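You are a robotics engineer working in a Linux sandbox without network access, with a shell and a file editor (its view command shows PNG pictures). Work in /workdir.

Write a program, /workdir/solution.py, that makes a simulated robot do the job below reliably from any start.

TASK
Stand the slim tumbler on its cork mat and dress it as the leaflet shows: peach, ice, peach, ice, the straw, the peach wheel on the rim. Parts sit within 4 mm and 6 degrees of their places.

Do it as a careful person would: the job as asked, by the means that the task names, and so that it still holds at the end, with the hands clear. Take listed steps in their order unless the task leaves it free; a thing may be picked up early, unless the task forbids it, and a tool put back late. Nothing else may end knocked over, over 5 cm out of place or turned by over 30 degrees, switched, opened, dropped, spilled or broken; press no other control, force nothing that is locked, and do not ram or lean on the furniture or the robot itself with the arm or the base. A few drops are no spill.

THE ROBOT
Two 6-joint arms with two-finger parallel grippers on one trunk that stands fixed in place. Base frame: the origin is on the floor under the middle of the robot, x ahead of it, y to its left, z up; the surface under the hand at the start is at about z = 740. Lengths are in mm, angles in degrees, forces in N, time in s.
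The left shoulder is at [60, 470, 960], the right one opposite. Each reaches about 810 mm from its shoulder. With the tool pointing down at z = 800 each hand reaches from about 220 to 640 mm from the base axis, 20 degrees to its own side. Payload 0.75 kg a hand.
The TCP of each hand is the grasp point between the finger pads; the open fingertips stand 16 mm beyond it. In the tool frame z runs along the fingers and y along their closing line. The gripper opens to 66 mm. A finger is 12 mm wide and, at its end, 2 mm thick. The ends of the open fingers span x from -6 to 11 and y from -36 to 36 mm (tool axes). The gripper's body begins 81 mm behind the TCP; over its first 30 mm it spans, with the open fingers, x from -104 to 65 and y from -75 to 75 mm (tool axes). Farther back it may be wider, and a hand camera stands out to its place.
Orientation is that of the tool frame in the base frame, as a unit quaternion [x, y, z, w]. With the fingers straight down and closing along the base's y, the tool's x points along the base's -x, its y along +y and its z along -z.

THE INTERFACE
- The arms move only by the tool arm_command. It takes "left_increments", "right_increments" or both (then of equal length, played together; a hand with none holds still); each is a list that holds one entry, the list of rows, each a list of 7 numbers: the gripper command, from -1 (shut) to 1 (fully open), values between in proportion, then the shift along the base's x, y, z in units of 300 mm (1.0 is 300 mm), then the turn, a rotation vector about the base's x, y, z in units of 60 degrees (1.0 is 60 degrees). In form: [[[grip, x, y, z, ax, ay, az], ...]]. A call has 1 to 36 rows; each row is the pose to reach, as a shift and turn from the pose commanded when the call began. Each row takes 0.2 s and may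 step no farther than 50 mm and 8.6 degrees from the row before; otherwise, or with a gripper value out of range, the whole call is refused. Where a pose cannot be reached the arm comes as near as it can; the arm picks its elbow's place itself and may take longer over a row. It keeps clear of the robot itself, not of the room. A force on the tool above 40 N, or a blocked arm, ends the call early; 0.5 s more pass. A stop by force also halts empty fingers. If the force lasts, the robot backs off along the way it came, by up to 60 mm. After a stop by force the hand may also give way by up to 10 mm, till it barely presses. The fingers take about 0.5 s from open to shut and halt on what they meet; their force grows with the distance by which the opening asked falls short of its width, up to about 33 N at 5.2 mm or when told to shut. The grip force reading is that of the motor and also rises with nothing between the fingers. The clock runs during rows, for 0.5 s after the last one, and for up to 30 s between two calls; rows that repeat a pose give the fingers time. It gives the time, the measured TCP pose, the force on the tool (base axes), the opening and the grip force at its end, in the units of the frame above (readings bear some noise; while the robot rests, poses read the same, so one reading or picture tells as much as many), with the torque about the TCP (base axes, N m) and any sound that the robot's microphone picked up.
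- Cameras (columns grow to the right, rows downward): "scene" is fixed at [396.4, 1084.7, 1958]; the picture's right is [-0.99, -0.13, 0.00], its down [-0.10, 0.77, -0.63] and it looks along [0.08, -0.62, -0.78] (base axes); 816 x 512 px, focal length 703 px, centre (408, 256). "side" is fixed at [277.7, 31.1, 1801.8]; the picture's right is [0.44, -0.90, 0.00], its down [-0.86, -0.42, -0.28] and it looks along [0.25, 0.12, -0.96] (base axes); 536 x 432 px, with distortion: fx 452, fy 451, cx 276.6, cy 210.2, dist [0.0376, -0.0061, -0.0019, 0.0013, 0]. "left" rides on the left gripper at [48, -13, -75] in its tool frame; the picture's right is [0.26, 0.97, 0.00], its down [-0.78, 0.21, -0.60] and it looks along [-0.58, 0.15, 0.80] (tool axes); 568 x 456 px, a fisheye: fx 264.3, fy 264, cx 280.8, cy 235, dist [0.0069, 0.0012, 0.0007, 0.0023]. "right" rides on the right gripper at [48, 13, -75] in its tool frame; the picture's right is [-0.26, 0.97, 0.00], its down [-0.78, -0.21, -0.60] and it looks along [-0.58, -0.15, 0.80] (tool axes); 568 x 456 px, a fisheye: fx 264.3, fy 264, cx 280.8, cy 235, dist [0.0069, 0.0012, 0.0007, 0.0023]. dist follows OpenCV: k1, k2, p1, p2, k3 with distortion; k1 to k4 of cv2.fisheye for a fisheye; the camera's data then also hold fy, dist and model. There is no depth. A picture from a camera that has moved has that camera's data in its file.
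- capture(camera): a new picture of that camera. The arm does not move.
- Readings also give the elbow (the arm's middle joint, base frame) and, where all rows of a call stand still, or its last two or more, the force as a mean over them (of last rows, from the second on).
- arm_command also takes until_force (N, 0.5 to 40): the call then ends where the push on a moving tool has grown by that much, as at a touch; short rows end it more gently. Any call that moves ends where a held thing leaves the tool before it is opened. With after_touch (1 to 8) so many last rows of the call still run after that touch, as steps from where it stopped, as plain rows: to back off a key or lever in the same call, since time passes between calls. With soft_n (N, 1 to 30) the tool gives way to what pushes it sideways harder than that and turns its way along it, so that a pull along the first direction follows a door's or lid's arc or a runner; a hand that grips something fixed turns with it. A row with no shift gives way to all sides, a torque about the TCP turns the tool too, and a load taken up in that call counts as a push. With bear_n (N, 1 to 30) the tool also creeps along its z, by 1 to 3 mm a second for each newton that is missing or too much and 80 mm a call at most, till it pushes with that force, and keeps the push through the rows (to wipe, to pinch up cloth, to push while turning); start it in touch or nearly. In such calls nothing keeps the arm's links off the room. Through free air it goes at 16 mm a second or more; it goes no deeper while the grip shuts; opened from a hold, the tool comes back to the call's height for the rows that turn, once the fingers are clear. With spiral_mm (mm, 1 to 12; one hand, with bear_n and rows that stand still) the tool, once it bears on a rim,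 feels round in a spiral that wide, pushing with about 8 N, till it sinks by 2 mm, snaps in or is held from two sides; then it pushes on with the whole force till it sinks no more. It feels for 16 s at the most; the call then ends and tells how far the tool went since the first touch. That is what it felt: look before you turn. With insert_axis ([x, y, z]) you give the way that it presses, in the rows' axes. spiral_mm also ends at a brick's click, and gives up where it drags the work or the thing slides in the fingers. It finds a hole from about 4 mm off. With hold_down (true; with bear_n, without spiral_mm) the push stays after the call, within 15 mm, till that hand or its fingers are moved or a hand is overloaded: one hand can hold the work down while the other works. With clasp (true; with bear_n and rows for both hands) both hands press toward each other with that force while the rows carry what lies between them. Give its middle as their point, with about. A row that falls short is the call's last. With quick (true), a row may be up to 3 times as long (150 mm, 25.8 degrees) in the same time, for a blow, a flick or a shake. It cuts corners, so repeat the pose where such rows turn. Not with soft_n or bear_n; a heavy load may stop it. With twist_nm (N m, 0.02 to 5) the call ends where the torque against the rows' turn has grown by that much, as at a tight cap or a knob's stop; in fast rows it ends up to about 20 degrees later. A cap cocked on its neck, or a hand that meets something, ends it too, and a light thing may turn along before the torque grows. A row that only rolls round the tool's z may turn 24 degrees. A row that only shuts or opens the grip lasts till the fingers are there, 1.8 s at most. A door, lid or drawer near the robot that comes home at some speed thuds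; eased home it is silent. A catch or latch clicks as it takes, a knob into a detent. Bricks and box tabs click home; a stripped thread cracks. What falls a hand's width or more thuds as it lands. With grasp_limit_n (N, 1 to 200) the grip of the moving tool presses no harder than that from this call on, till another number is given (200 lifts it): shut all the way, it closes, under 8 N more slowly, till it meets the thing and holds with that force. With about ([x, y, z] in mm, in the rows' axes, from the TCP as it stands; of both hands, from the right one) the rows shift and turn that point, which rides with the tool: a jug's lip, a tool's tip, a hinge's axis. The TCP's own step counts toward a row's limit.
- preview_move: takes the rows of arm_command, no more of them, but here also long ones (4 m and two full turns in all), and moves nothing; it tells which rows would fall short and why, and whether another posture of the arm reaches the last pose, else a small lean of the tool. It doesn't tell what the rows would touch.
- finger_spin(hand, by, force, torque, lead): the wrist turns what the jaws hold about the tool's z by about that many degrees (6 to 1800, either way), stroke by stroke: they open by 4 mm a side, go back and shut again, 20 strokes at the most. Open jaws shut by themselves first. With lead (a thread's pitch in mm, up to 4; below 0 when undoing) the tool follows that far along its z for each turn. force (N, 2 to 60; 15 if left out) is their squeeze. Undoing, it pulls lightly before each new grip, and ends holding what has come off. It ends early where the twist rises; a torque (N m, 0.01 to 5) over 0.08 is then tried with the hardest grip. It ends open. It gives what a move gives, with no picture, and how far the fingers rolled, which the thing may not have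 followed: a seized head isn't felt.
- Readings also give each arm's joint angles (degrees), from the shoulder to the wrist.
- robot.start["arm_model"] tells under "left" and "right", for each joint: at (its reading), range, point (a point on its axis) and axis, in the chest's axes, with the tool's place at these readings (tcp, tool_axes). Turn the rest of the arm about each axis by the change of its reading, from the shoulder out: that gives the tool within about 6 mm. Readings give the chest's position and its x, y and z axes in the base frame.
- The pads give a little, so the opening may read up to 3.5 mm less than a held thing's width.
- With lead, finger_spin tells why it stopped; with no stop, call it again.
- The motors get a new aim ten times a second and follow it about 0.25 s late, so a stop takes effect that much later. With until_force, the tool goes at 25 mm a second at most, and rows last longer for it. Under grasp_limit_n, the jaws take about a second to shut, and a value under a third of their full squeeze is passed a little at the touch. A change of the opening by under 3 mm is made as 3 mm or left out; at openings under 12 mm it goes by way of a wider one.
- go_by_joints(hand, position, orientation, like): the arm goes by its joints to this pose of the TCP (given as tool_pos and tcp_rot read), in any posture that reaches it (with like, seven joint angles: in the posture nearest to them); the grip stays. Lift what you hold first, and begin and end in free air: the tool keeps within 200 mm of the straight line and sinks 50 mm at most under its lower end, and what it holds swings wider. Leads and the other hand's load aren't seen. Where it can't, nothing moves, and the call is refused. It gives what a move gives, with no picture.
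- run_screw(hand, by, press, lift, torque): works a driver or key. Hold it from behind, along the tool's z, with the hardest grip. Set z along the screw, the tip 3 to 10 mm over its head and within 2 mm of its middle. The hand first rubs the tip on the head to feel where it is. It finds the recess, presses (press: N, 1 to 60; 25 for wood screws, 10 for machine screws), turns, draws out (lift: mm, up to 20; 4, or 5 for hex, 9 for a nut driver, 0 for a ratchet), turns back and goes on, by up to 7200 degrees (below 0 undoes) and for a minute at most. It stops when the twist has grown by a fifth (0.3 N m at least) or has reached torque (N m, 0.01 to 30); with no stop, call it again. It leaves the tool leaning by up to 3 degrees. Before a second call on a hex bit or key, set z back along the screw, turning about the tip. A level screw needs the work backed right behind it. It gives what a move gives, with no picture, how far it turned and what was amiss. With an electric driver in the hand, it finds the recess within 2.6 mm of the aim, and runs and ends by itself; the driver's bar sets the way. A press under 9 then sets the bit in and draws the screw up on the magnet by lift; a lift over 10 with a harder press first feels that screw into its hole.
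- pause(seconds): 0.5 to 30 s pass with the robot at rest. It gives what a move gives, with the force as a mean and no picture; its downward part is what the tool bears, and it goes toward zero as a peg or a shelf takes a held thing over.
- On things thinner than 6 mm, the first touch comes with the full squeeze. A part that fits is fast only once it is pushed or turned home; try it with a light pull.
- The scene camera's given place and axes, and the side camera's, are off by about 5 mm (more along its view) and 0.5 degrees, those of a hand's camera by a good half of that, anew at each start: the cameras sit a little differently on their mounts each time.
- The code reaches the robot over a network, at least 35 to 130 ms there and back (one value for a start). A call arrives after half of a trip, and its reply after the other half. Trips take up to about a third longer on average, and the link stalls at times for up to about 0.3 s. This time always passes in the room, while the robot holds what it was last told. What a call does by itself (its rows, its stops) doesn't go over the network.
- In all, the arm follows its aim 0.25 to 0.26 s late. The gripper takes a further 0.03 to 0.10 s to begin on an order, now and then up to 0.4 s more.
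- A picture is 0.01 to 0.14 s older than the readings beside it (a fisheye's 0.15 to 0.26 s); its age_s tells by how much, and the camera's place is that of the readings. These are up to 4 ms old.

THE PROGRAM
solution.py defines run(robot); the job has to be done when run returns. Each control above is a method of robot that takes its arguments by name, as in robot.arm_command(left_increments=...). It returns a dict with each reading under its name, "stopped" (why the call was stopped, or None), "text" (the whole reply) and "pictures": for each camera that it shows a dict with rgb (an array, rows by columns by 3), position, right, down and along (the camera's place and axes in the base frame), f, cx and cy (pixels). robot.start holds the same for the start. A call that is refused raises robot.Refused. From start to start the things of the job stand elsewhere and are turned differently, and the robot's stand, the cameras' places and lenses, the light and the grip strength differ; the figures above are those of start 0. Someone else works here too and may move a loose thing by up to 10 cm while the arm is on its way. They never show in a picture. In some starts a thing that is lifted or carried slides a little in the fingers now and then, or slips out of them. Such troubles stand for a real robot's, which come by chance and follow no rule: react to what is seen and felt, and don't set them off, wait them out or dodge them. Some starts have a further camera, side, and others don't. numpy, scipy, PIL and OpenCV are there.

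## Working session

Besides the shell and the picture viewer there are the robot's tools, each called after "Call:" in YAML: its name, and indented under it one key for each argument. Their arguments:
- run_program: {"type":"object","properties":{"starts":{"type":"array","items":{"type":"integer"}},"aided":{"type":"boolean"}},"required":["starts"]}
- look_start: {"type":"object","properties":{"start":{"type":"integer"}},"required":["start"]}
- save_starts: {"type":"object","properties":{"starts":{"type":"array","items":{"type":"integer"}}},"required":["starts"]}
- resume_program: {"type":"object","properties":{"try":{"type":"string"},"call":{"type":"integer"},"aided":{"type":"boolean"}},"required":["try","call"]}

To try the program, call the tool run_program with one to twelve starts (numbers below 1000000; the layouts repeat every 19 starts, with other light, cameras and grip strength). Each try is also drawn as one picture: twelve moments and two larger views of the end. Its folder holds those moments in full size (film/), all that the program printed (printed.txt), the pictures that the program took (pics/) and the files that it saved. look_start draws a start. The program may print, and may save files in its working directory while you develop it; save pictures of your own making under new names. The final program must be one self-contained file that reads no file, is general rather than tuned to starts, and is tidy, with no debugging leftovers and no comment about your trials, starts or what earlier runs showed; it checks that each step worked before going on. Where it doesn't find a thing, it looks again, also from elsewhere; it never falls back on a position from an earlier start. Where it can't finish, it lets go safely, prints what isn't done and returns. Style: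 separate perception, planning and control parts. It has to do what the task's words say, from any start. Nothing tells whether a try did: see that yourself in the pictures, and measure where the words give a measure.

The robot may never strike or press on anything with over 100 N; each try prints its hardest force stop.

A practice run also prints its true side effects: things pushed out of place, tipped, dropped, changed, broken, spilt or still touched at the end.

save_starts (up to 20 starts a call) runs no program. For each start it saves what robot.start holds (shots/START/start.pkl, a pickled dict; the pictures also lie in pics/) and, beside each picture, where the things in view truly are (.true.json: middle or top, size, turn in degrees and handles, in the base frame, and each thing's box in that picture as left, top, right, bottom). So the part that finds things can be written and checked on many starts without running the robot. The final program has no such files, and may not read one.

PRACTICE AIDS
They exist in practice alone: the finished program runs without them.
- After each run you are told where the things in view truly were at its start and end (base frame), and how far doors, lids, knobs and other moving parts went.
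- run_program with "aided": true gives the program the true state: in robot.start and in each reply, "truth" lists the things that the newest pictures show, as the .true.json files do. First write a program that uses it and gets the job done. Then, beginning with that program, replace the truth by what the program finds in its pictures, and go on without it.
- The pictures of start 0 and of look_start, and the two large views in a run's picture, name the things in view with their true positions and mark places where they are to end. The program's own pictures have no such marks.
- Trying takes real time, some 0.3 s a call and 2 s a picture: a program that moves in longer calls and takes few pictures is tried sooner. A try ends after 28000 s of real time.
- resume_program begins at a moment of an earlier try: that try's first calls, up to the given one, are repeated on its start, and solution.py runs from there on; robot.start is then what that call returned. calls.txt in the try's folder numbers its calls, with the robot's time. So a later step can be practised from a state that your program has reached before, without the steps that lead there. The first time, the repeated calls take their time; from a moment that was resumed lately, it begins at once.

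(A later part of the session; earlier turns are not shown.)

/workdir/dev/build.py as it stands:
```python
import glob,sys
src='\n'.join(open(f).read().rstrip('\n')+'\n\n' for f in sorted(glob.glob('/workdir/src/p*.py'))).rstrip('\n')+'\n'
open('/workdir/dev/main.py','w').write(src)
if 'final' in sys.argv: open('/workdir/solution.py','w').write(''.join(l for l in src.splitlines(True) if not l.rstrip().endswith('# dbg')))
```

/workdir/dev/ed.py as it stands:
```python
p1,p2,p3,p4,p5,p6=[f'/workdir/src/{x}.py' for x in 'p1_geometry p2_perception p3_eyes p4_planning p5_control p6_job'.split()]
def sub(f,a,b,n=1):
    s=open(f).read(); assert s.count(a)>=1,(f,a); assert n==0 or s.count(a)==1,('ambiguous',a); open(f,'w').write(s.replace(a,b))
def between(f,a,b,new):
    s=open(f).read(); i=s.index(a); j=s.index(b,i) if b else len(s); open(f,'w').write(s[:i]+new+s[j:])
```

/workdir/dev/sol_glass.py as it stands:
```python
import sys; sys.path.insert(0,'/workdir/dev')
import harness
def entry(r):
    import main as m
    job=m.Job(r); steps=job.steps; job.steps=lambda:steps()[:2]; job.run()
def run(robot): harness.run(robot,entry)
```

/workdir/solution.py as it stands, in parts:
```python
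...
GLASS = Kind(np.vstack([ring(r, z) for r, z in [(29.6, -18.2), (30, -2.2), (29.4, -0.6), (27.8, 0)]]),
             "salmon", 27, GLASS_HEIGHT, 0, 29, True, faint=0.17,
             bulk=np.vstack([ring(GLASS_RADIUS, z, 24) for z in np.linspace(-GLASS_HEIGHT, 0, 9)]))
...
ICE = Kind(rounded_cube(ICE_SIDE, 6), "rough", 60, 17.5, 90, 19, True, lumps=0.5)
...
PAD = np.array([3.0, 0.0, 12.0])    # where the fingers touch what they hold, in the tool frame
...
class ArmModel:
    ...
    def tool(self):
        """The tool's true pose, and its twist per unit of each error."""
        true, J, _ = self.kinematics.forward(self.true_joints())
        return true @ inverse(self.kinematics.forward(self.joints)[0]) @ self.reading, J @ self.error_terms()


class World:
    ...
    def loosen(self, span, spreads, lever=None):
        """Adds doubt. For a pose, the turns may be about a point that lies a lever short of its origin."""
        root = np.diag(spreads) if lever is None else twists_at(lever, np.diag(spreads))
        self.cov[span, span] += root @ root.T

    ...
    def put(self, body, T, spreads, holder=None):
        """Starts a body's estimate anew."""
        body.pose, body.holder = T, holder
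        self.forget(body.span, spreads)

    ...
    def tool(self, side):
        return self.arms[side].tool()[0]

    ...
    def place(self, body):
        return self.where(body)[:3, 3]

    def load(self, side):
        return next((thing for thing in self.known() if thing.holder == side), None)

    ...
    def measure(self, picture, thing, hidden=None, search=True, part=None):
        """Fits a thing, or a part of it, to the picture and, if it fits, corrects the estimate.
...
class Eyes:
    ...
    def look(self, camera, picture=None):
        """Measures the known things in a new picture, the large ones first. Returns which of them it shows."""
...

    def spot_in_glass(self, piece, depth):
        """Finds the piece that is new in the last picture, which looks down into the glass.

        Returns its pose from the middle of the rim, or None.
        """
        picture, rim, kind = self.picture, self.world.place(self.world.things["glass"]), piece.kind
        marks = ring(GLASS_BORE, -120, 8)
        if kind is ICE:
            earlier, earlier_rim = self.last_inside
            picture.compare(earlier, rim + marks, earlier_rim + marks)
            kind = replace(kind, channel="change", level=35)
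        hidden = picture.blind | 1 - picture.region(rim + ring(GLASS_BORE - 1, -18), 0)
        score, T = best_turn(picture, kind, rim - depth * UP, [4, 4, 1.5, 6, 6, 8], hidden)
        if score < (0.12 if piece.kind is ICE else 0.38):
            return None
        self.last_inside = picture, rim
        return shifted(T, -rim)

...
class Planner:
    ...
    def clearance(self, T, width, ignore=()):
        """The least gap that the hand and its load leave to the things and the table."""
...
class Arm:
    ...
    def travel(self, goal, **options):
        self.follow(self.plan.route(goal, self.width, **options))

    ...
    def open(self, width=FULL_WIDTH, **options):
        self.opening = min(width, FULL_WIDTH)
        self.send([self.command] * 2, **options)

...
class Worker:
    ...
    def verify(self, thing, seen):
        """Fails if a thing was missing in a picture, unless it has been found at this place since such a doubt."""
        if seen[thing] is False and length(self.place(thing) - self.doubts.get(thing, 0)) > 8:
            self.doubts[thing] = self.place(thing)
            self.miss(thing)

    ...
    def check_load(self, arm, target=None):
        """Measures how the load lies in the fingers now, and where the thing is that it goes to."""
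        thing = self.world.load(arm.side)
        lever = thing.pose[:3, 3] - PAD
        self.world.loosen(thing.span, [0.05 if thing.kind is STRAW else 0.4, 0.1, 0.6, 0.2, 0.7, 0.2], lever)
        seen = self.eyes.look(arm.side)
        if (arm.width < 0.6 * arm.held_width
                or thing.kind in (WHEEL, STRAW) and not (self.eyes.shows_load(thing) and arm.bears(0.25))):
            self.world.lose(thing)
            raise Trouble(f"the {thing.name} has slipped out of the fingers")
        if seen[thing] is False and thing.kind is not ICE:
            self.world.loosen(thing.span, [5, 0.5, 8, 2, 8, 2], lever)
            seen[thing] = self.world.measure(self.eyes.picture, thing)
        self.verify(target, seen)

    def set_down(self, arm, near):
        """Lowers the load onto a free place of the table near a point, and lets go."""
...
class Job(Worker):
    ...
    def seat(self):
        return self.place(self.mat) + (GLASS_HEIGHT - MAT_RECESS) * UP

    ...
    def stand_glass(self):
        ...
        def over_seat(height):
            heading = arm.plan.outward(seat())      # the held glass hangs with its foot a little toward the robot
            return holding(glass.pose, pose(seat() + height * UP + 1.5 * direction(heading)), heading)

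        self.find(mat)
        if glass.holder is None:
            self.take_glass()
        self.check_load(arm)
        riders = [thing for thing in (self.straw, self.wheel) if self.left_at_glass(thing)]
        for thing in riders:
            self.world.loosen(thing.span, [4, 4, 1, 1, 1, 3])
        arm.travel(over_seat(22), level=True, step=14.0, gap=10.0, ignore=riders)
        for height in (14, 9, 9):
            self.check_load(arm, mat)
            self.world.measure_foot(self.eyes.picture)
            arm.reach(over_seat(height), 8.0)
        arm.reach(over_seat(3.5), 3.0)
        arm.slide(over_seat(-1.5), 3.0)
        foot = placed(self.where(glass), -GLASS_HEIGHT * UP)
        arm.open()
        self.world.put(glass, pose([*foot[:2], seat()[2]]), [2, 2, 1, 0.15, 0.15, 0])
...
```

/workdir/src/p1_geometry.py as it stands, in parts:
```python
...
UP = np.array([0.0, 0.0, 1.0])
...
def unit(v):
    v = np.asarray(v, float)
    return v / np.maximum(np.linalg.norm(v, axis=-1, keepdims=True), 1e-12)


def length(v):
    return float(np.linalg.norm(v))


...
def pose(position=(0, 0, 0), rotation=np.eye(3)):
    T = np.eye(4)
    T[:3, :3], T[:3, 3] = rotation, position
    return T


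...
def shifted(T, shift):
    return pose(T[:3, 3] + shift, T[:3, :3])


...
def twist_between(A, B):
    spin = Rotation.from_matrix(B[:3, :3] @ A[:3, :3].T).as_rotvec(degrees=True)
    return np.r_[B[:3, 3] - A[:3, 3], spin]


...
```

```bash
cd /workdir; mkdir -p dev/bak084; cp src/* dev/bak084/; python - <<'E'
import sys; sys.path.insert(0,'dev')
from ed import *
sub(p6,'''        if seen[thing] is False and thing.kind is not ICE:
            self.world.loosen(thing.span, [5, 0.5, 8, 2, 8, 2], lever)
            seen[thing] = self.world.measure(self.eyes.picture, thing)
            print("slid?", thing.name, seen[thing])  # dbg
        self.verify(target, seen)
''','''        if seen[thing] is False and thing.kind is not ICE and self.eyes.spot_slid(thing):
            seen = self.eyes.look(arm.side)
        self.verify(target, seen)
''')
sub(p3,'''    def spot_in_glass(self, piece, depth):
''','''    def spot_slid(self, load):
        """Searches the last picture for a held thing that has slid down or swivelled between the pads."""
        world, held = self.world, load.pose
        down = -UP @ world.tool(load.holder)[:3, :3]
        for slide in (0, 12, 24, 36) if load.kind is GLASS else (0,):
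            world.put(load, shifted(held, slide * down), np.zeros(6), load.holder)
            world.loosen(load.span, [5, 0.5, 8, 2, 8, 2], load.pose[:3, 3] - PAD)
            if world.measure(self.picture, load):
                print("slid?", load.name, slide, round(load.fit.support, 2), twist_between(held, load.pose))  # dbg
                return True
        print("slid?", load.name, False)  # dbg
        load.pose = held
        return False

    def spot_in_glass(self, piece, depth):
''')
sub(p6,'''        arm.travel(over_seat(22), level=True, step=14.0, gap=10.0, ignore=riders)
''','''        away = (self.place(glass) - seat()) * [1, 1, 0]
        short_of_mat = shifted(over_seat(22), 88 * unit(away))
        if length(away) > 100 and arm.plan.clearance(short_of_mat, arm.width, riders) > 10:
            arm.travel(short_of_mat, level=True, step=14.0, gap=10.0, ignore=riders)
            self.check_load(arm)        # a glass that has slid down would push the mat away
        arm.travel(over_seat(22), level=True, step=14.0, gap=10.0, ignore=riders)
''')
E
python dev/build.py; grep -n "def unit" -A3 src/p1_geometry.py; cp dev/sol_glass.py solution.py
```

```text
36:def unit(v):
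37-    v = np.asarray(v, float)
38-    return v / np.maximum(np.linalg.norm(v, axis=-1, keepdims=True), 1e-12)
39-
```

Call:
run_program:
  starts: [75]
  aided: true

```text
start 75: the program ran to its end; ended at 64 s after 50 calls; force stops 0; side effects: none; picture: runs/086_start75/film.png
truly, at the start (base frame, mm): rimmed cork mat middle [580.0, 237.0, 745.0], turned -85.0 degrees; slim sugared tumbler middle [715.0, 357.0, 820.0], turned -101.0 degrees; peach piece middle [406.0, 132.0, 764.0], turned -76.0 degrees; ice block middle [571.0, 638.0, 760.0], turned -93.0 degrees; peach piece middle [458.0, 89.0, 764.0], turned -96.0 degrees; ice block middle [560.0, 580.0, 760.0], turned -107.0 degrees; peach wheel middle [435.0, 28.0, 786.0], turned -88.0 degrees; striped straw middle [494.0, -111.0, 841.0], turned -79.0 degrees; wooden straw stand middle [491.0, -110.0, 765.0], turned -79.0 degrees; garnish board middle [434.0, 78.0, 761.0], turned -88.0 degrees; steel ice pan middle [568.0, 610.0, 746.0], turned -101.0 degrees
truly, at the end (base frame, mm): rimmed cork mat middle [580.0, 237.0, 745.0], turned -85.0 degrees; slim sugared tumbler middle [579.0, 236.0, 825.0], turned -115.0 degrees; peach piece middle [406.0, 132.0, 764.0], turned -76.0 degrees; ice block middle [571.0, 638.0, 760.0], turned -93.0 degrees; peach piece middle [458.0, 89.0, 764.0], turned -96.0 degrees; ice block middle [560.0, 580.0, 760.0], turned -107.0 degrees; peach wheel middle [435.0, 28.0, 786.0], turned -88.0 degrees; striped straw middle [494.0, -111.0, 841.0], turned -79.0 degrees; peach cube middle [349.0, -549.0, 753.0], turned -105.0 degrees; cocktail cherry middle [396.0, -561.0, 753.0], turned -78.0 degrees; steel ice pan middle [568.0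, 610.0, 746.0], turned -101.0 degrees; wooden straw stand middle [491.0, -110.0, 765.0], turned -79.0 degrees; square fruit dish middle [366.0, -579.0, 746.0], turned -105.0 degrees; peach cube middle [383.0, -609.0, 753.0], turned -87.0 degrees
calls 50 pics 13 cpu 6
```

```bash
cd /workdir; cp dev/final_084.py solution.py; cat > dev/gl.py <<'E'
import pickle,numpy as np,sys,glob
a=sys.argv[1].split('/'); d=glob.glob(f'/workdir/runs/{int(a[0]):03d}_start{a[1]}')[0]
st,log=pickle.load(open(d+'/log.pkl','rb'))
for k,(n,kw,r) in enumerate(log,1):
    if not int(sys.argv[2])<=k<=int(sys.argv[3]) or n=='capture': continue
    T={t['name']:t for t in r.get('truth') or []}
    g=T.get('slim sugared tumbler'); mt=T.get('rimmed cork mat')
    print(k,r.get('t',''),np.round(r.get('left_tool_pos',[])).astype(int).tolist(),r.get('left_grip_width',''),g and (g['centre'],g['tilt']),mt and mt['centre'][:2])
E
cat runs/086_start75/dbg.txt; python dev/gl.py 86/75 20 50
```

```text
[21] took glass off [ 0.2  0.4 -0.6] width 57.7
[46] glass offset [-0.8 -1.1 -0.9]
20 29.8 [710, 358, 871] 57.7 ([714.0, 356.0, 820.0], 0) [580.0, 237.0]
21 30.8 [711, 358, 871] 57.7 ([715.0, 356.0, 821.0], 0) [580.0, 237.0]
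22 32.4 [710, 358, 888] 57.7 ([713.0, 356.0, 838.0], 1) [580.0, 237.0]
24 35.2 [644, 295, 898] 57.7 ([650.0, 291.0, 848.0], 2) [580.0, 237.0]
26 37.9 [580, 238, 900] 57.7 ([585.0, 236.0, 850.0], 1) [580.0, 237.0]
28 39.4 [578, 238, 893] 57.7 ([582.0, 236.0, 843.0], 0) [580.0, 237.0]
29 40.4 [579, 239, 889] 57.7 ([582.0, 237.0, 840.0], 1) [580.0, 237.0]
30 41.4 [577, 238, 889] 57.7 ([580.0, 236.0, 839.0], 1) [580.0, 237.0]
31 42.4 [578, 237, 890] 57.7 ([582.0, 235.0, 840.0], 1) [580.0, 237.0]
32 43.4 [579, 238, 890] 57.7 ([583.0, 236.0, 841.0], 1) [580.0, 237.0]
34 44.7 [578, 238, 886] 57.7 ([582.0, 236.0, 836.0], 0) [580.0, 237.0]
36 46.1 [577, 239, 884] 57.7 ([581.0, 237.0, 835.0], 1) [580.0, 237.0]
37 47.1 [578, 239, 885] 57.7 ([581.0, 237.0, 835.0], 1) [580.0, 237.0]
38 48.0 [578, 238, 885] 57.7 ([581.0, 235.0, 835.0], 1) [580.0, 237.0]
39 49.4 [579, 238, 881] 57.7 ([582.0, 235.0, 831.0], 1) [580.0, 237.0]
40 50.4 [578, 238, 879] 57.7 ([582.0, 236.0, 829.0], 0) [580.0, 237.0]
41 51.8 [577, 238, 876] 57.7 ([581.0, 235.0, 826.0], 1) [580.0, 237.0]
42 53.8 [577, 238, 875] 65.9 ([579.0, 236.0, 825.0], 0) [580.0, 237.0]
43 55.2 [581, 237, 894] 65.9 ([579.0, 236.0, 825.0], 0) [580.0, 237.0]
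45 57.4 [580, 236, 954] 65.9 ([579.0, 236.0, 825.0], 0) [580.0, 237.0]
47 58.6 [580, 236, 955] 65.9 ([579.0, 236.0, 825.0], 0) [580.0, 237.0]
48 62.8 [400, 476, 1029] 65.9 ([579.0, 236.0, 825.0], 0) [580.0, 237.0]
49 63.8 [399, 476, 1029] 65.9 ([579.0, 236.0, 825.0], 0) [580.0, 237.0]
```

```bash
cd /workdir; ls; ls dev src; wc -l src/*; cmp solution.py dev/final_084.py && echo same
```

```text
dev
pics
runs
shots
solution.py
src
start0
tmp
dev:
__pycache__
an1.py
an2.py
an3.py
an4.py
an5.py
an6.py
an7.py
an8.py
bak066
bak071
bak081
bak084
build.py
crop.py
dr.py
drops.py
e1.py
e10.py
e2.py
e3.py
e4.py
e5.py
e6.py
e7.py
e70.py
e71.py
e72.py
e73.py
e8.py
e80.py
e9.py
ed.py
edge.py
endm.py
ends.json
exp1.py
exp2.py
exp3.py
exp4.py
exp5.py
exp5r.py
fall.py
feas.py
fin.py
final_066.py
final_071.py
final_081.py
final_084.py
fr.py
fr2.py
gaps.py
geo.py
gh.py
gl.py
go.py
harness.py
ho.py
ice1.py
ice2.py
ice3.py
ice4.py
ices.py
inject.py
jaw.txt
jumps.py
kin.py
leaf.py
lg.py
lint.py
main.py
montage.py
mot.py
opp.py
pinches.py
plotD.py
replay.py
res.sh
rstat.py
shapes.py
show.py
showlog.py
slides.py
sm.sh
sol_glass.py
state_681.pkl
state_708.pkl
state_715.pkl
state_717.pkl
state_733.pkl
sth2.py
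sthist.py
stub.py
t1.py
t10.py
t11.py
t12.py
t13.py
t14.py
t2.py
t20.py
t21.py
t22.py
t23.py
t3.py
t30.py
t31.py
t32.py
t33.py
t34.py
t35.py
t36.py
t37.py
t38.py
t39.py
t4.py
t40.py
t41.py
t42.py
t43.py
t44.py
t45.py
t46.py
t47.py
t48.py
t49.py
t5.py
t50.py
t6.py
t7.py
t8.py
t9.py
thick.py
topview.py
tr.py
util.py
w1.py
wh.py
x_ask.py
x_creep.py
x_fall.py
x_fric.py
x_fric2.py
x_ice.py
x_jaw.py
x_straw.py
x_wedge.py
x_wheel.py

src:
p1_geometry.py
p2_perception.py
p3_eyes.py
p4_planning.py
p5_control.py
p6_job.py
  166 src/p1_geometry.py
  684 src/p2_perception.py
  142 src/p3_eyes.py
  202 src/p4_planning.py
  131 src/p5_control.py
  660 src/p6_job.py
 1985 total
same
```

```bash
cd /workdir; cat src/p6_job*
```

```text
# ======================================================================================
# The job: finding, taking and carrying
# ======================================================================================

@dataclass
class Grip:
    """How a thing is taken."""
    opening: float          # of the fingers on their way in
    width: float            # of the thing between them
    depth: float            # how far the thing stands out over the pads
    force: float = None     # to shut the fingers with; none for a pinch

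    @property
    def raised(self):
        """How far the pads lie over the middle of a cube."""
        return self.width / 2 - self.depth


class Worker:
    """The skills that the steps share."""
    HOMES = {PEACH: "board", WHEEL: "board", ICE: "pan", STRAW: "stand"}
    CLOSE_VIEWS = [(140, 25, 0), (110, 30, 30), (110, 30, -30)]     # height, lean, swing
    LOOKOUTS = {"left": [(540, 310), (450, 90), (560, 520), (620, 130), (400, 300), (400, 520)],
                "right": [(520, -110), (420, -200), (420, 0)]}
    PARKING = {"left": (400, 480), "right": (400, -340)}

    def __init__(self, robot):
        self.robot = robot
        self.world = World(robot.start)
        self.eyes = Eyes(robot, self.world)
        self.arms = {side: Arm(robot, self.world, side) for side in SIDES}
        self.left, self.right = self.arms["left"], self.arms["right"]
        self.things, self.where, self.place = self.world.things, self.world.where, self.world.place
        self.fixed_cameras = [camera for camera in self.world.cameras if camera not in SIDES]
        self.done, self.doubts, self.attempt = set(), {}, 0

    def park(self, arm):
        point = np.array([*self.PARKING[arm.side], 1010.0])
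        goal = hand_at(point, arm.plan.outward(point), 15)
        if length(twist_between(arm.tool, goal)) > 30:
            arm.travel(goal)

    def survey(self):
        """Takes stock with the fixed cameras and from over the middle of the table."""
        large = [self.things[name] for name in ("glass", "mat", "board", "pan", "stand")]
        for camera in self.fixed_cameras:
            self.eyes.look(camera, self.world.develop(camera, self.robot.start["pictures"][camera]))
            for thing in large:
                if thing.pose is None:
                    self.eyes.spot(thing)
        self.park(self.right)
        self.view(self.left, np.array([*self.LOOKOUTS["left"][0], TABLE]), 290)

    def view(self, arm, point, height, lean=15.0, swing=0.0):
        """Looks at a place with a hand's camera, and drops from the world what is plainly not there."""
        arm.travel(arm.plan.view(point * [1, 1, 0] + TABLE * UP, height, lean, swing))
        for thing, seen in self.eyes.look(arm.side).items():
            if seen is False and thing.holder is None and thing.fit.visible > 0.8 and thing not in self.done:
                print("gone", thing.name, round(thing.fit.support, 2))  # dbg
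                self.world.lose(thing)

    def find(self, thing):
        """Searches from one viewpoint after another till the thing's place is known."""
        if thing.pose is None and not any(self.search(thing)):
            raise Trouble(f"the {thing.name} is not to be found")

    def search(self, thing):
        arm = self.right if thing.kind in (STAND, STRAW) else self.left
        small, last = thing.kind in self.HOMES, None if thing.last_pose is None else thing.last_pose[:3, 3]
        if small:
            home = self.things[self.HOMES[thing.kind]]
            for height, lean, swing in self.CLOSE_VIEWS:
                self.find(home)
                self.view(arm, self.place(home), height + 110 * (thing.kind is STRAW), lean, swing)
                if home.pose is not None:
                    self.spot_contents(home)
                yield thing.pose is not None
        elif last is not None:
            yield self.eyes.spot(thing, around(last, 130))
        if last is not None:
            self.view(arm, last, 200 if small else 290)
            yield self.eyes.spot(thing, around(last, 160))
        for point in self.LOOKOUTS[arm.side]:
            for camera in () if small else self.fixed_cameras:
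                self.eyes.look(camera)
                yield self.eyes.spot(thing)
            self.view(arm, np.array([*point, TABLE]), 200 if small else 290)
            yield self.eyes.spot(thing)

    def spot_contents(self, home):
        for name in ("wheel", "peach 1", "peach 2", "ice 1", "ice 2", "straw"):
            thing, point = self.things[name], self.place(home)
            if self.HOMES[thing.kind] == home.name and thing.pose is None and thing not in self.done:
                if thing.kind is STRAW:
                    self.eyes.spot_at(thing, pose(point + (STRAW.height - STAND.height) * UP), [3, 3, 0.3, 2, 2, 0])
                else:
                    self.eyes.spot(thing, around(point, 1.4 * home.kind.radius), self.world.ground(point))

    def miss(self, thing):
        if thing.holder is None:
            self.world.lose(thing)
        raise Trouble(f"the {thing.name} is not where it was")

    def verify(self, thing, seen):
        """Fails if a thing was missing in a picture, unless it has been found at this place since such a doubt."""
        if seen[thing] is False and length(self.place(thing) - self.doubts.get(thing, 0)) > 8:
            self.doubts[thing] = self.place(thing)
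            self.miss(thing)

    def confirm(self, arm, thing):
        self.verify(thing, self.eyes.look(arm.side))

    def take(self, arm, thing, choose, grip):
        """Comes in to the hand's pose that choose gives, and shuts the fingers.

        The hand comes down from above, but to the straw along the fingers, which keeps it in sight.
        """
        def backed(distance):
            T = self.where(thing) @ grasp
            return shifted(T, distance * (-T[:3, 2] if thing.kind is STRAW else UP))

        grasp = inverse(self.where(thing)) @ choose()
        arm.opening = FULL_WIDTH
        arm.travel(arm.plan.within_reach(backed(grip.depth + 70)))
        self.world.loosen(thing.span, [1.5, 1.5, 0, 0, 0, 0])
        self.confirm(arm, thing)
        if not grip.force:
            arm.prime()
        arm.opening = grip.opening
        grasp = inverse(self.where(thing)) @ choose()
        for distance in (grip.depth + 35, grip.depth + 12, 0):
            arm.slide(backed(distance), 14.0)
            if distance < grip.depth + 20:
                arm.settle(backed(distance))
            self.confirm(arm, thing)
        arm.settle(backed(0), across=1.0, down=1.5, angle=1.0)
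        held = inverse(arm.tool) @ self.where(thing)
        if grip.force:
            arm.shut(grip.force)
        else:
            arm.pinch(grip.width)
        print("took", thing.name, "off", (held @ grasp)[:3, 3], "width", arm.width)  # dbg
        if not (-5 < arm.width - grip.width < 6 and arm.bears(0.4)):
            arm.open(grip.opening)
            arm.slide(backed(grip.depth + 12), 14.0)
            self.miss(thing)
        self.world.put(thing, centred(held, thing.kind), [0.8, 0.5, 0.8, 0.7, 1.0, 1.0], arm.side)
        arm.held_width = arm.width
        if thing.kind is STRAW:
            self.eyes.stripes = None
            self.check_load(arm)

    def check_load(self, arm, target=None):
        """Measures how the load lies in the fingers now, and where the thing is that it goes to."""
        thing = self.world.load(arm.side)
        lever = thing.pose[:3, 3] - PAD
        self.world.loosen(thing.span, [0.05 if thing.kind is STRAW else 0.4, 0.1, 0.6, 0.2, 0.7, 0.2], lever)
        seen = self.eyes.look(arm.side)
        if (arm.width < 0.6 * arm.held_width
                or thing.kind in (WHEEL, STRAW) and not (self.eyes.shows_load(thing) and arm.bears(0.25))):
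            self.world.lose(thing)
            raise Trouble(f"the {thing.name} has slipped out of the fingers")
        if seen[thing] is False and thing.kind is not ICE and self.eyes.spot_slid(thing):
            seen = self.eyes.look(arm.side)
        self.verify(target, seen)

    def set_down(self, arm, near):
        """Lowers the load onto a free place of the table near a point, and lets go."""
        thing = self.world.load(arm.side)
        height = TABLE + 1 - thing.kind.bulk[:, 2].min()
        points = np.array(list(itertools.product(range(400, 640, 40), range(-200, 640, 40), [height])))
        options = [(length((point - near)[:2]) / 20 + abs(swing) / 10,
                    holding(thing.pose, pose(point), arm.plan.outward(point) + swing))
                   for point in points for swing in (0, -30, 30)]
        goal = arm.plan.choose(options, FULL_WIDTH)
        arm.travel(shifted(goal, 20 * UP), level=thing.kind is GLASS, step=14.0)
        arm.reach(goal, 6.0)
        arm.open()
        self.world.put(thing, shifted(goal @ thing.pose, -UP), [3, 3, 1, 0.15, 0.15, 5])
        arm.rise(75, 14.0)

    def recover(self):
        """Finds out what the hands still hold."""
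        for arm in self.arms.values():
            with suppress(Trouble):
                if self.world.load(arm.side) is not None:
                    self.check_load(arm)
            if self.world.load(arm.side) is None and arm.opening < 15:
                arm.open(arm.width + 10)

    def withdraw(self):
        """Empties the hands and takes them clear."""
        for arm in self.arms.values():
            with suppress(Trouble):
                if self.world.load(arm.side) is not None:
                    self.set_down(arm, arm.tool[:3, 3])
                arm.open()
                self.park(arm)


# ======================================================================================
# The job: its steps
# ======================================================================================

class Job(Worker):
    TRIES = 8
    PIECES = ("peach 1", "ice 1", "peach 2", "ice 2")
    PIECE_GRIPS = {PEACH: Grip(40, PEACH_SIDE, 11, force=3), ICE: Grip(48, ICE_SIDE, 18, force=12)}
    GLASS_GRIP = Grip(FULL_WIDTH, 2 * GLASS_RADIUS, 44, force=32)
    STRAW_GRIP = Grip(40, 2 * STRAW_RADIUS, 12)
    WHEEL_GRIP = Grip(30, WHEEL_THICKNESS, 13)

    def __init__(self, robot):
        super().__init__(robot)
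        self.glass, self.mat, self.straw, self.wheel = (self.things[n] for n in ("glass", "mat", "straw", "wheel"))
        self.filled, self.obstacles, self.leeway = 0.0, [], 7.0

    def seat(self):
        return self.place(self.mat) + (GLASS_HEIGHT - MAT_RECESS) * UP

    def take_glass(self):
        """Grips the glass deeply, in case it slides. A straw that may stand in it leaves less room for that."""
        arm, glass, seat = self.left, self.glass, self.seat
        grip = self.GLASS_GRIP if self.straw.last_pose is None else replace(self.GLASS_GRIP, depth=28)

        def choose():
            point, heading = self.place(glass) - grip.depth * UP, arm.plan.outward(seat())
            options = [(abs(lean - 20) / 3 + abs(swing) / 10 + arm.plan.strain(hand_at(seat(), heading, lean)),
                        hand_at(point, arm.plan.outward(point) + swing, lean))
                       for lean in range(10, 50, 5) for swing in (-30, -15, 0, 15, 30)]
            return arm.plan.choose(options, FULL_WIDTH, [glass])

        self.find(glass)
        self.take(arm, glass, choose, grip)
        arm.rise(26, 10.0)

    def stand_glass(self):
        arm, glass, mat, seat = self.left, self.glass, self.mat, self.seat

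        def over_seat(height):
            heading = arm.plan.outward(seat())      # the held glass hangs with its foot a little toward the robot
            return holding(glass.pose, pose(seat() + height * UP + 1.5 * direction(heading)), heading)

        self.find(mat)
        if glass.holder is None:
            self.take_glass()
        self.check_load(arm)
        riders = [thing for thing in (self.straw, self.wheel) if self.left_at_glass(thing)]
        for thing in riders:
            self.world.loosen(thing.span, [4, 4, 1, 1, 1, 3])
        away = (self.place(glass) - seat()) * [1, 1, 0]
        short_of_mat = shifted(over_seat(22), 88 * unit(away))
        if length(away) > 100 and arm.plan.clearance(short_of_mat, arm.width, riders) > 10:
            arm.travel(short_of_mat, level=True, step=14.0, gap=10.0, ignore=riders)
            self.check_load(arm)        # a glass that has slid down would push the mat away
        arm.travel(over_seat(22), level=True, step=14.0, gap=10.0, ignore=riders)
        for height in (14, 9, 9):
            self.check_load(arm, mat)
            self.world.measure_foot(self.eyes.picture)
            arm.reach(over_seat(height), 8.0)
        arm.reach(over_seat(3.5), 3.0)
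        arm.slide(over_seat(-1.5), 3.0)
        foot = placed(self.where(glass), -GLASS_HEIGHT * UP)
        arm.open()
        self.world.put(glass, pose([*foot[:2], seat()[2]]), [2, 2, 1, 0.15, 0.15, 0])
        self.world.loosen(mat.span, [1.5, 1.5, 0, 0, 0, 0])
        for height in (16, 60):
            arm.rise(height, 14.0)
            self.confirm(arm, glass)
            self.world.measure_foot(self.eyes.picture)
        print("glass offset", self.place(glass) - seat())  # dbg
        if self.glass_offset() > 1.8 + 0.3 * self.attempt:
            raise Trouble("the glass is not in the middle of its mat")

    def find_glass(self):
        """Finds the glass, and stands it back in the middle of its mat if it has moved."""
        self.find(self.glass)
        allowed = 4.5 if self.left_at_glass(self.straw) else 3.2 + 0.15 * self.attempt
        if not any(map(self.world.load, SIDES)) and self.glass_offset() > allowed:
            self.view(self.left, self.place(self.mat), 290)
            if self.glass_offset() > allowed:
                self.stand_glass()
        elif self.glass.holder is not None:
            self.stand_glass()

    def glass_offset(self):
        self.find(self.mat)
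        return length((self.place(self.glass) - self.seat())[:2])

    def left_at_glass(self, thing):
        """Whether the thing was let go of, or last seen, at the glass."""
        T = thing.last_pose if thing.pose is None else thing.pose
        return thing.holder is None and T is not None and length(T[:2, 3] - self.place(self.glass)[:2]) < 70

    def look_into_glass(self, aside=0.0):
        if self.world.load("left") is None:
            self.left.opening = FULL_WIDTH
        self.left.travel(self.left.plan.view_down(self.place(self.glass) + 120 * UP + aside))
        self.confirm(self.left, self.glass)

    def has_landed(self, piece):
        """Looks for the piece in the glass, and notes how it lies. Its fall may have shifted the glass."""
        self.world.loosen(self.glass.span, [1, 1, 0, 0, 0, 0])
        self.look_into_glass()
        T = self.eyes.spot_in_glass(piece, GLASS_DEPTH - self.filled - 15)
        if T is not None:
            self.filled += 30.5
            self.obstacles.append((placed(T, piece.kind.shape), 1.5 if piece.kind is ICE else 0.0))
< truncated lines 309-338 >
...t()) + swing)

        if not self.can_take(piece, for_drop=False) and self.can_take(piece, for_drop=False, ignore=[self.glass]):
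            self.take_glass()
            self.check_load(arm)
            self.set_down(arm, in_the_open(40))
        self.take_piece(piece, for_drop=False)
        self.check_load(arm)
        self.set_down(arm, in_the_open(18))
        self.find_glass()

    def add_piece(self, piece):
        arm, glass, grip = self.left, self.glass, self.PIECE_GRIPS[piece.kind]

        def over_glass(height):
            return holding(piece.pose, pose(self.place(glass) + height * UP), arm.plan.outward(self.place(glass)))

        self.find_glass()
        if piece.pose is None and self.left_at_glass(piece) and self.has_landed(piece):
            return
        if piece.holder is None:
            self.find(piece)
            if not self.can_take(piece, for_drop=True):
                self.bring_near(piece)
            self.take_piece(piece, for_drop=True)
        self.check_load(arm)
        arm.travel(over_glass(52))
        for height in (26, 26, 10, 2.5 - grip.raised):
            self.check_load(arm, glass)
            arm.reach(over_glass(height))
        arm.open(grip.width + 9)
        self.world.lose(piece)
        arm.rise(35, 12.0)
        if not self.has_landed(piece):
            raise Trouble(f"the {piece.name} has not landed in the glass")

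    def fetch_straw(self):
        arm, straw, stand = self.right, self.straw, self.things["stand"]

        def choose():
            T = self.where(straw)
            heading = arm.plan.outward(T[:3, 3]) - bearing(T[:3, 0])
            options = [(abs(swing - 30) / 10 + abs(lean - 70) / 5, T @ hand_at(0 * UP, heading + swing, lean))
                       for swing in range(-45, 61, 15) for lean in (60, 70)]
            return arm.plan.choose(options, 40, [straw], rise=110)

        self.park(self.left)
        self.find(stand)
        self.view(arm, self.place(stand), 220, 30, 30)      # a single view tells too little of this arm's errors
        self.find(straw)
        self.take(arm, straw, choose, self.STRAW_GRIP)
        for _ in range(3):
            arm.slide(shifted(arm.tool, 24 * self.where(straw)[:3, 2]), 8.0)
            self.check_load(arm)

    def hand_over(self):
        giver, taker, straw = self.right, self.left, self.straw
        meeting = pose((420, 0, 930), turn(25 * direction(190)))
        giver.travel(holding(straw.pose, meeting, 90))
        self.check_load(giver)
        self.world.loosen(straw.span, [6, 6, 6, 1, 1, 1])      # the two arms may disagree

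        def choose():
            T = self.where(straw)
            facing = heading_of(inverse(T) @ giver.tool) + 180
            return T @ hand_at((STRAW_LENGTH / 2 - self.STRAW_GRIP.depth) * UP, facing, 29)

        self.take(taker, straw, choose, self.STRAW_GRIP)
        giver.open(30)
        giver.slide(giver.tool @ pose((0, 0, -50)), 14.0)
        giver.opening = FULL_WIDTH
        self.park(giver)

    def straw_depth(self):
        """How deep the straw's tip is in the glass; zero if it is outside."""
        tip = placed(self.where(self.straw), [STRAW_TIP])
        return (self.place(self.glass)[2] - tip[0, 2]) * self.world.inside("glass", tip)[0]

    def sink_straw(self, side):
        """Slides the straw down along the wall till it stops."""
        arm, straw, glass = self.left, self.straw, self.glass
        out = direction(side)

        def upright(depth):
            centre = self.place(glass) + 18 * out + (STRAW_LENGTH / 2 - depth) * UP
            return holding(straw.pose, pose(centre), arm.plan.outward(centre))

        self.check_load(arm)
        arm.travel(upright(-25))
        for depth in (-8, -8, 8):
            self.check_load(arm, glass)
            arm.reach(upright(depth), 7.0)
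        entry = shifted(upright(0), 2.5 * out - self.place(glass))
        room = placed(entry, PAD)[2] - 14
        start, slid = straw.pose, 0.0
        for depth in [*np.arange(9, min(GLASS_DEPTH + 4, room), 11.5), min(GLASS_DEPTH + 4, room)]:
            goal = shifted(entry, self.place(glass) - depth * UP)
            goal = swung(goal, placed(goal, PAD), (1.8 + depth / 60) * np.cross(out, UP))
            arm.slide(goal, 6.0, rest=1)
            arm.settle(goal, across=1.5, down=5.0, angle=1.0, tries=2)
            self.check_load(arm)
            before, slid = slid, placed(inverse(start), PAD)[2] - placed(inverse(straw.pose), PAD)[2]
            print("  straw", depth, round(self.straw_depth(), 1), "slid", round(slid, 1), round(straw.fit.support, 2))  # dbg
            if slid - before > 3 or slid > 7:
                break
        if self.straw_depth() < GLASS_DEPTH - 20:
            self.obstacles.append((ring(4, 0) + GLASS_BORE * out, 0.0))
            arm.rise(depth + 20, 10.0)
            raise Trouble("a piece is in the straw's way")

    def stand_straw(self, side):
        """Stands the held straw upright at the wall on this side, and lets go.

        It can swivel between the pads. So they close along the wall, and lean its tip against it
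        to straighten it, before they take it in to its place.
        """
        arm, straw, glass = self.left, self.straw, self.glass
        out = direction(side)

        def upright(heading, play, height):
            tip = self.place(glass) + (GLASS_BORE - STRAW_RADIUS - play) * out + (height - GLASS_DEPTH) * UP
            goal = holding(centred(straw.pose, STRAW), pose(tip - STRAW_TIP), heading)
            pads, swivel = placed(goal, PAD), goal[:3, 1]
            goal = swung(goal, pads, 1.5 * np.sign(np.cross(out, UP) @ swivel) * swivel)
            return shifted(goal, max(self.place(glass)[2] + 10 - pads[2], 0) * UP)

        options = [(max(abs(wrapped(heading - side, 180)) - 25, 0) / 5 + abs(swing) / 30,
                    upright(heading, 2, 3), heading)
                   for swing in range(-60, 61, 10) for heading in [heading_of(arm.tool) + swing]]
        lifted, heading = arm.plan.choose(options, 14, [glass], rise=35)
        print("stand", round(side), round(wrapped(heading - side, 180)), round(wrapped(heading - heading_of(arm.tool))))  # dbg
        arm.slide(lifted, 6.0)
        self.check_load(arm, glass)
        goal = upright(heading, 0.5, 4)
        for shift in (0, -2 * out, -2 * out - 6 * UP):
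            arm.slide(shifted(goal, shift), 3.0)
            arm.settle(shifted(goal, shift), across=0.5, down=1.5, angle=0.5, tries=4)
        self.check_load(arm)
        self.release_straw()

    def release_straw(self):
        arm, straw = self.left, self.straw
        arm.open(14)
        self.world.lose(straw)
        arm.rise(35, 8.0)
        arm.open()

    def straw_in_glass(self):
        """Looks for the straw in the glass from over the far side. A second look from aside shows all its lean."""
        straw = self.straw
        self.world.lose(straw)
        far = bearing(self.place(self.glass) - straw.last_pose[:3, 3])
        self.look_into_glass(20 * direction(far))
        if self.eyes.spot_straw_in_glass(straw):
            self.look_into_glass(20 * direction(far + 100))
            print("lean", round(angle_between(straw.pose[:3, 2], UP), 1), round(straw.fit.support, 2))  # dbg
        return straw.pose is not None

    def straw_lean(self):
        if not self.straw_in_glass():
            raise Trouble("the straw does not show in the glass")
        return angle_between(self.straw.pose[:3, 2], UP)

    def right_straw(self):
        """Stands the straw up again till it stays so. The tip is moved in turns toward where it fell."""
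        arm, straw = self.left, self.straw

        def choose():
            T = self.where(straw)
            heading, top = arm.plan.outward(T[:3, 3]) - bearing(T[:3, 0]), STRAW_LENGTH / 2 - self.STRAW_GRIP.depth
            options = [(abs(swing) / 10, T @ hand_at(top * UP, heading + swing, 29)) for swing in (0, -20, 20)]
            return arm.plan.choose(options, 40, [straw], rise=30)

        for allowed, height in zip((2.2, 2.2, 2.2, 2.5, 3.5, 4.5, 4.5, 4.5), itertools.cycle((30, 60, 0, 90))):
            if self.straw_lean() < allowed:
                arm.wait(20)
                if self.straw_lean() < allowed:
                    return
            side = bearing(placed(straw.pose, STRAW_TIP + height * UP) - self.place(self.glass))
            with suppress(Trouble):
                self.take(arm, straw, choose, self.STRAW_GRIP)
                self.stand_straw(side)
            if arm.opening < 15:
                self.release_straw()

    def add_straw(self):
        straw = self.straw
        self.find_glass()
        if not (self.left_at_glass(straw) and self.straw_in_glass()):
            if straw.holder is None:
                self.fetch_straw()
            if straw.holder == "right":
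                self.hand_over()
            side = straw_gap(self.obstacles, self.left.plan.outward(self.place(self.glass)))
            if self.straw_depth() < GLASS_DEPTH - 20:
                self.sink_straw(side)
            self.stand_straw(side)
        self.right_straw()
        self.done.add(straw)

    def wheel_is_seated(self):
        T = self.where(self.wheel)
        offset = T[:3, 3] - self.place(self.glass)
        error = length([length(offset[:2]) - RIM_RADIUS, offset[2] - WHEEL_RADIUS + WHEEL_SLIT])
        askew = angle_between(np.cross(offset, UP), T[:3, 1])
        if error < 20: print("wheel seat", round(length(offset[:2]), 1), round(offset[2], 1), round(wrapped(bearing(T[:3, 0]) - bearing(offset), 180), 1), round(min(askew, 180 - askew), 1))  # dbg
        return error < 3.5 and min(askew, 180 - askew) < 5.5

    def offside(self, point):
        """How far round the rim a point is from the side opposite the straw."""
        middle = self.place(self.glass)
        return abs(wrapped(bearing(point - middle) - bearing(middle - self.place(self.straw))))

    def wheel_is_placed(self):
        """Finds the wheel, and tells whether it sits on the rim as nearly opposite the straw as was in reach."""
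        wheel = self.wheel
        if self.straw.pose is None:
            self.straw_lean()
        if wheel.pose is None and self.left_at_glass(wheel):
            self.look_into_glass()
            self.eyes.spot_at(wheel, wheel.last_pose, [4, 4, 4, 3, 3, 6])
        self.find(wheel)
        print("offside", round(self.offside(self.place(wheel)), 1), self.leeway)  # dbg
        return wheel.holder is None and self.wheel_is_seated() and self.offside(self.place(wheel)) < self.leeway

    def add_wheel(self):
        arm, wheel, glass = self.left, self.wheel, self.glass

        def on_rim(side, height):
            return self.place(glass) + RIM_RADIUS * direction(side) + (WHEEL_RADIUS - WHEEL_SLIT + height) * UP

        def places(held):
            opposite = bearing(self.place(glass) - self.place(self.straw))
            return [(1.5 * abs(side - opposite), holding(held, pose(on_rim(side, 0)), side + flip), side, side + flip)
                    for side, flip in itertools.product(opposite + np.arange(-45, 46, 3), (0, 180))]

        def choose():
            T, options = self.where(wheel), []
            for lean in range(0, 50, 5):
                cost, _ = arm.plan.cheapest(places(inverse(hand_at(12 * UP, 0, lean))), 22, [glass, wheel], rise=45)
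                options += [(abs(lean - 22) / 3 + min(cost, 99), T @ hand_at(12 * UP, flip, lean)) for flip in (0, 180)]
            return arm.plan.choose(options, 30, [wheel], rise=40)

        def over_rim(height):
            return holding(wheel.pose, pose(on_rim(side, height)), heading)

        self.find_glass()
        if self.wheel_is_placed():
            return
        if wheel.holder is None:
            self.take(arm, wheel, choose, self.WHEEL_GRIP)
            arm.rise(40, 8.0)
        self.check_load(arm)
        _, side, heading = arm.plan.choose(places(wheel.pose), 22, [glass], rise=45)
        self.leeway = self.offside(on_rim(side, 0)) + 7
        print("wheel side", round(wrapped(side - arm.plan.outward(self.place(glass)))), round(self.leeway - 7), "lean", round(angle_between(-over_rim(0)[:3, 2], UP)))  # dbg
        arm.travel(over_rim(45))
        for height in (28, 25, 24):
            self.check_load(arm, glass)
            arm.reach(over_rim(height), 5.0)
        for height in (15, 8, 3):
            arm.reach(over_rim(height), 3.0)
            self.world.loosen_along(wheel, 3 * UP)
            self.check_load(arm)
            print("  wheel", height, round(self.place(wheel)[2] - on_rim(side, 0)[2], 1), wheel.pose[:3, 3], round(wheel.fit.visible, 2), round(wheel.fit.support, 2))  # dbg
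            if self.place(wheel)[2] > on_rim(side, min(height + 6, WHEEL_SLIT - 2))[2]:
                arm.rise(25, 8.0)
                raise Trouble("the wheel's slit has not taken the rim")
        arm.reach(over_rim(0), 3.0)
        seated = self.where(wheel)
        arm.open(arm.width + 10)
        self.world.put(wheel, seated, [1.5, 1.5, 1.5, 0.7, 0.7, 2])
        arm.rise(35, 8.0)
        arm.open()
        self.confirm(arm, wheel)
        self.look_into_glass()
        self.confirm(arm, wheel)
        if not self.wheel_is_seated():
            raise Trouble("the wheel does not sit right on the rim")

    def inspect(self):
        """Puts right what has come out of place since its step was done, and tells what stays so."""
        for _ in range(3):
            self.find_glass()
            if self.wheel.holder is None and self.straw_lean() > 4.5:
                self.right_straw()
            if self.wheel_is_placed():
                break
            self.add_wheel()
        if angle_between(self.where(self.straw)[:3, 2], UP) > 6:
            print("Not done: the straw does not stand upright.")
        print("glass offset", self.place(self.glass) - self.seat())  # dbg
        if self.glass_offset() > 4:
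            print("Not done: the glass is not in the middle of its mat.")

    def complete(self, step):
        self.doubts.clear()
        for self.attempt in range(self.TRIES):
            try:
                step()
                return True
            except Trouble as trouble:
                print(f"Trying again, as {trouble}.")
                self.recover()
        return False

    def steps(self):
        pieces = [(name, partial(self.add_piece, self.things[name])) for name in self.PIECES]
        return [("the survey", self.survey), ("the glass on its mat", self.stand_glass), *pieces,
                ("the straw", self.add_straw), ("the wheel", self.add_wheel), ("the last look", self.inspect)]

    def run(self):
        steps = self.steps()
        for index, (title, step) in enumerate(steps):
            if not self.complete(step):
                print("Not done:", ", ".join(title for title, _ in steps[index:]))
                break
        self.withdraw()
        self.eyes.look("scene")  # dbg


def run(robot):
    Job(robot).run()
```

```bash
cd /workdir; sed -n 305,342p src/p6_job.py
```

```text
        T = self.eyes.spot_in_glass(piece, GLASS_DEPTH - self.filled - 15)
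        if T is not None:
            self.filled += 30.5
            self.obstacles.append((placed(T, piece.kind.shape), 1.5 if piece.kind is ICE else 0.0))
            self.done.add(piece)
        return T is not None

    def grasps(self, piece, for_drop):
        """The ways to take a piece, with their costs. For the drop, the hand's lean has to suit the glass too."""
        plan, grip, T, rim = self.left.plan, self.PIECE_GRIPS[piece.kind], self.where(piece), self.place(self.glass)
        pads, faces, options = T[:3, 3] + grip.raised * UP, bearing(T[:3, 0]) + np.arange(0, 360, 90), []
        for lean in range(0, 55, 6):
            cost = abs(lean - 18) / 3
            if for_drop:
                cost += max(plan.strain(hand_at(rim + height * UP, plan.outward(rim), lean)) for height in (0, 50))
            options += [(cost + askew ** 2 / 24 + abs(bank), hand_at(pads, face + askew, lean, bank))
                        for face in faces for askew in (0, -12, 12, -24, 24) for bank in (0, -9, 9)]
        return options

    def can_take(self, piece, for_drop, ignore=()):
        opening = self.PIECE_GRIPS[piece.kind].opening
        return self.left.plan.cheapest(self.grasps(piece, for_drop), opening, [piece, *ignore])[0] < np.inf

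    def take_piece(self, piece, for_drop):
        arm, grip = self.left, self.PIECE_GRIPS[piece.kind]
        self.take(arm, piece, lambda: arm.plan.choose(self.grasps(piece, for_drop), grip.opening, [piece]), grip)
        arm.rise(45)

    def bring_near(self, piece):
        """Moves a piece from an awkward place into the open. If it lies behind the glass, that is set aside for it."""
        arm = self.left

        def in_the_open(swing):
            return arm.plan.kinematics.shoulder + 440 * direction(arm.plan.outward(self.seat()) + swing)

        if not self.can_take(piece, for_drop=False) and self.can_take(piece, for_drop=False, ignore=[self.glass]):
            self.take_glass()
            self.check_load(arm)
```

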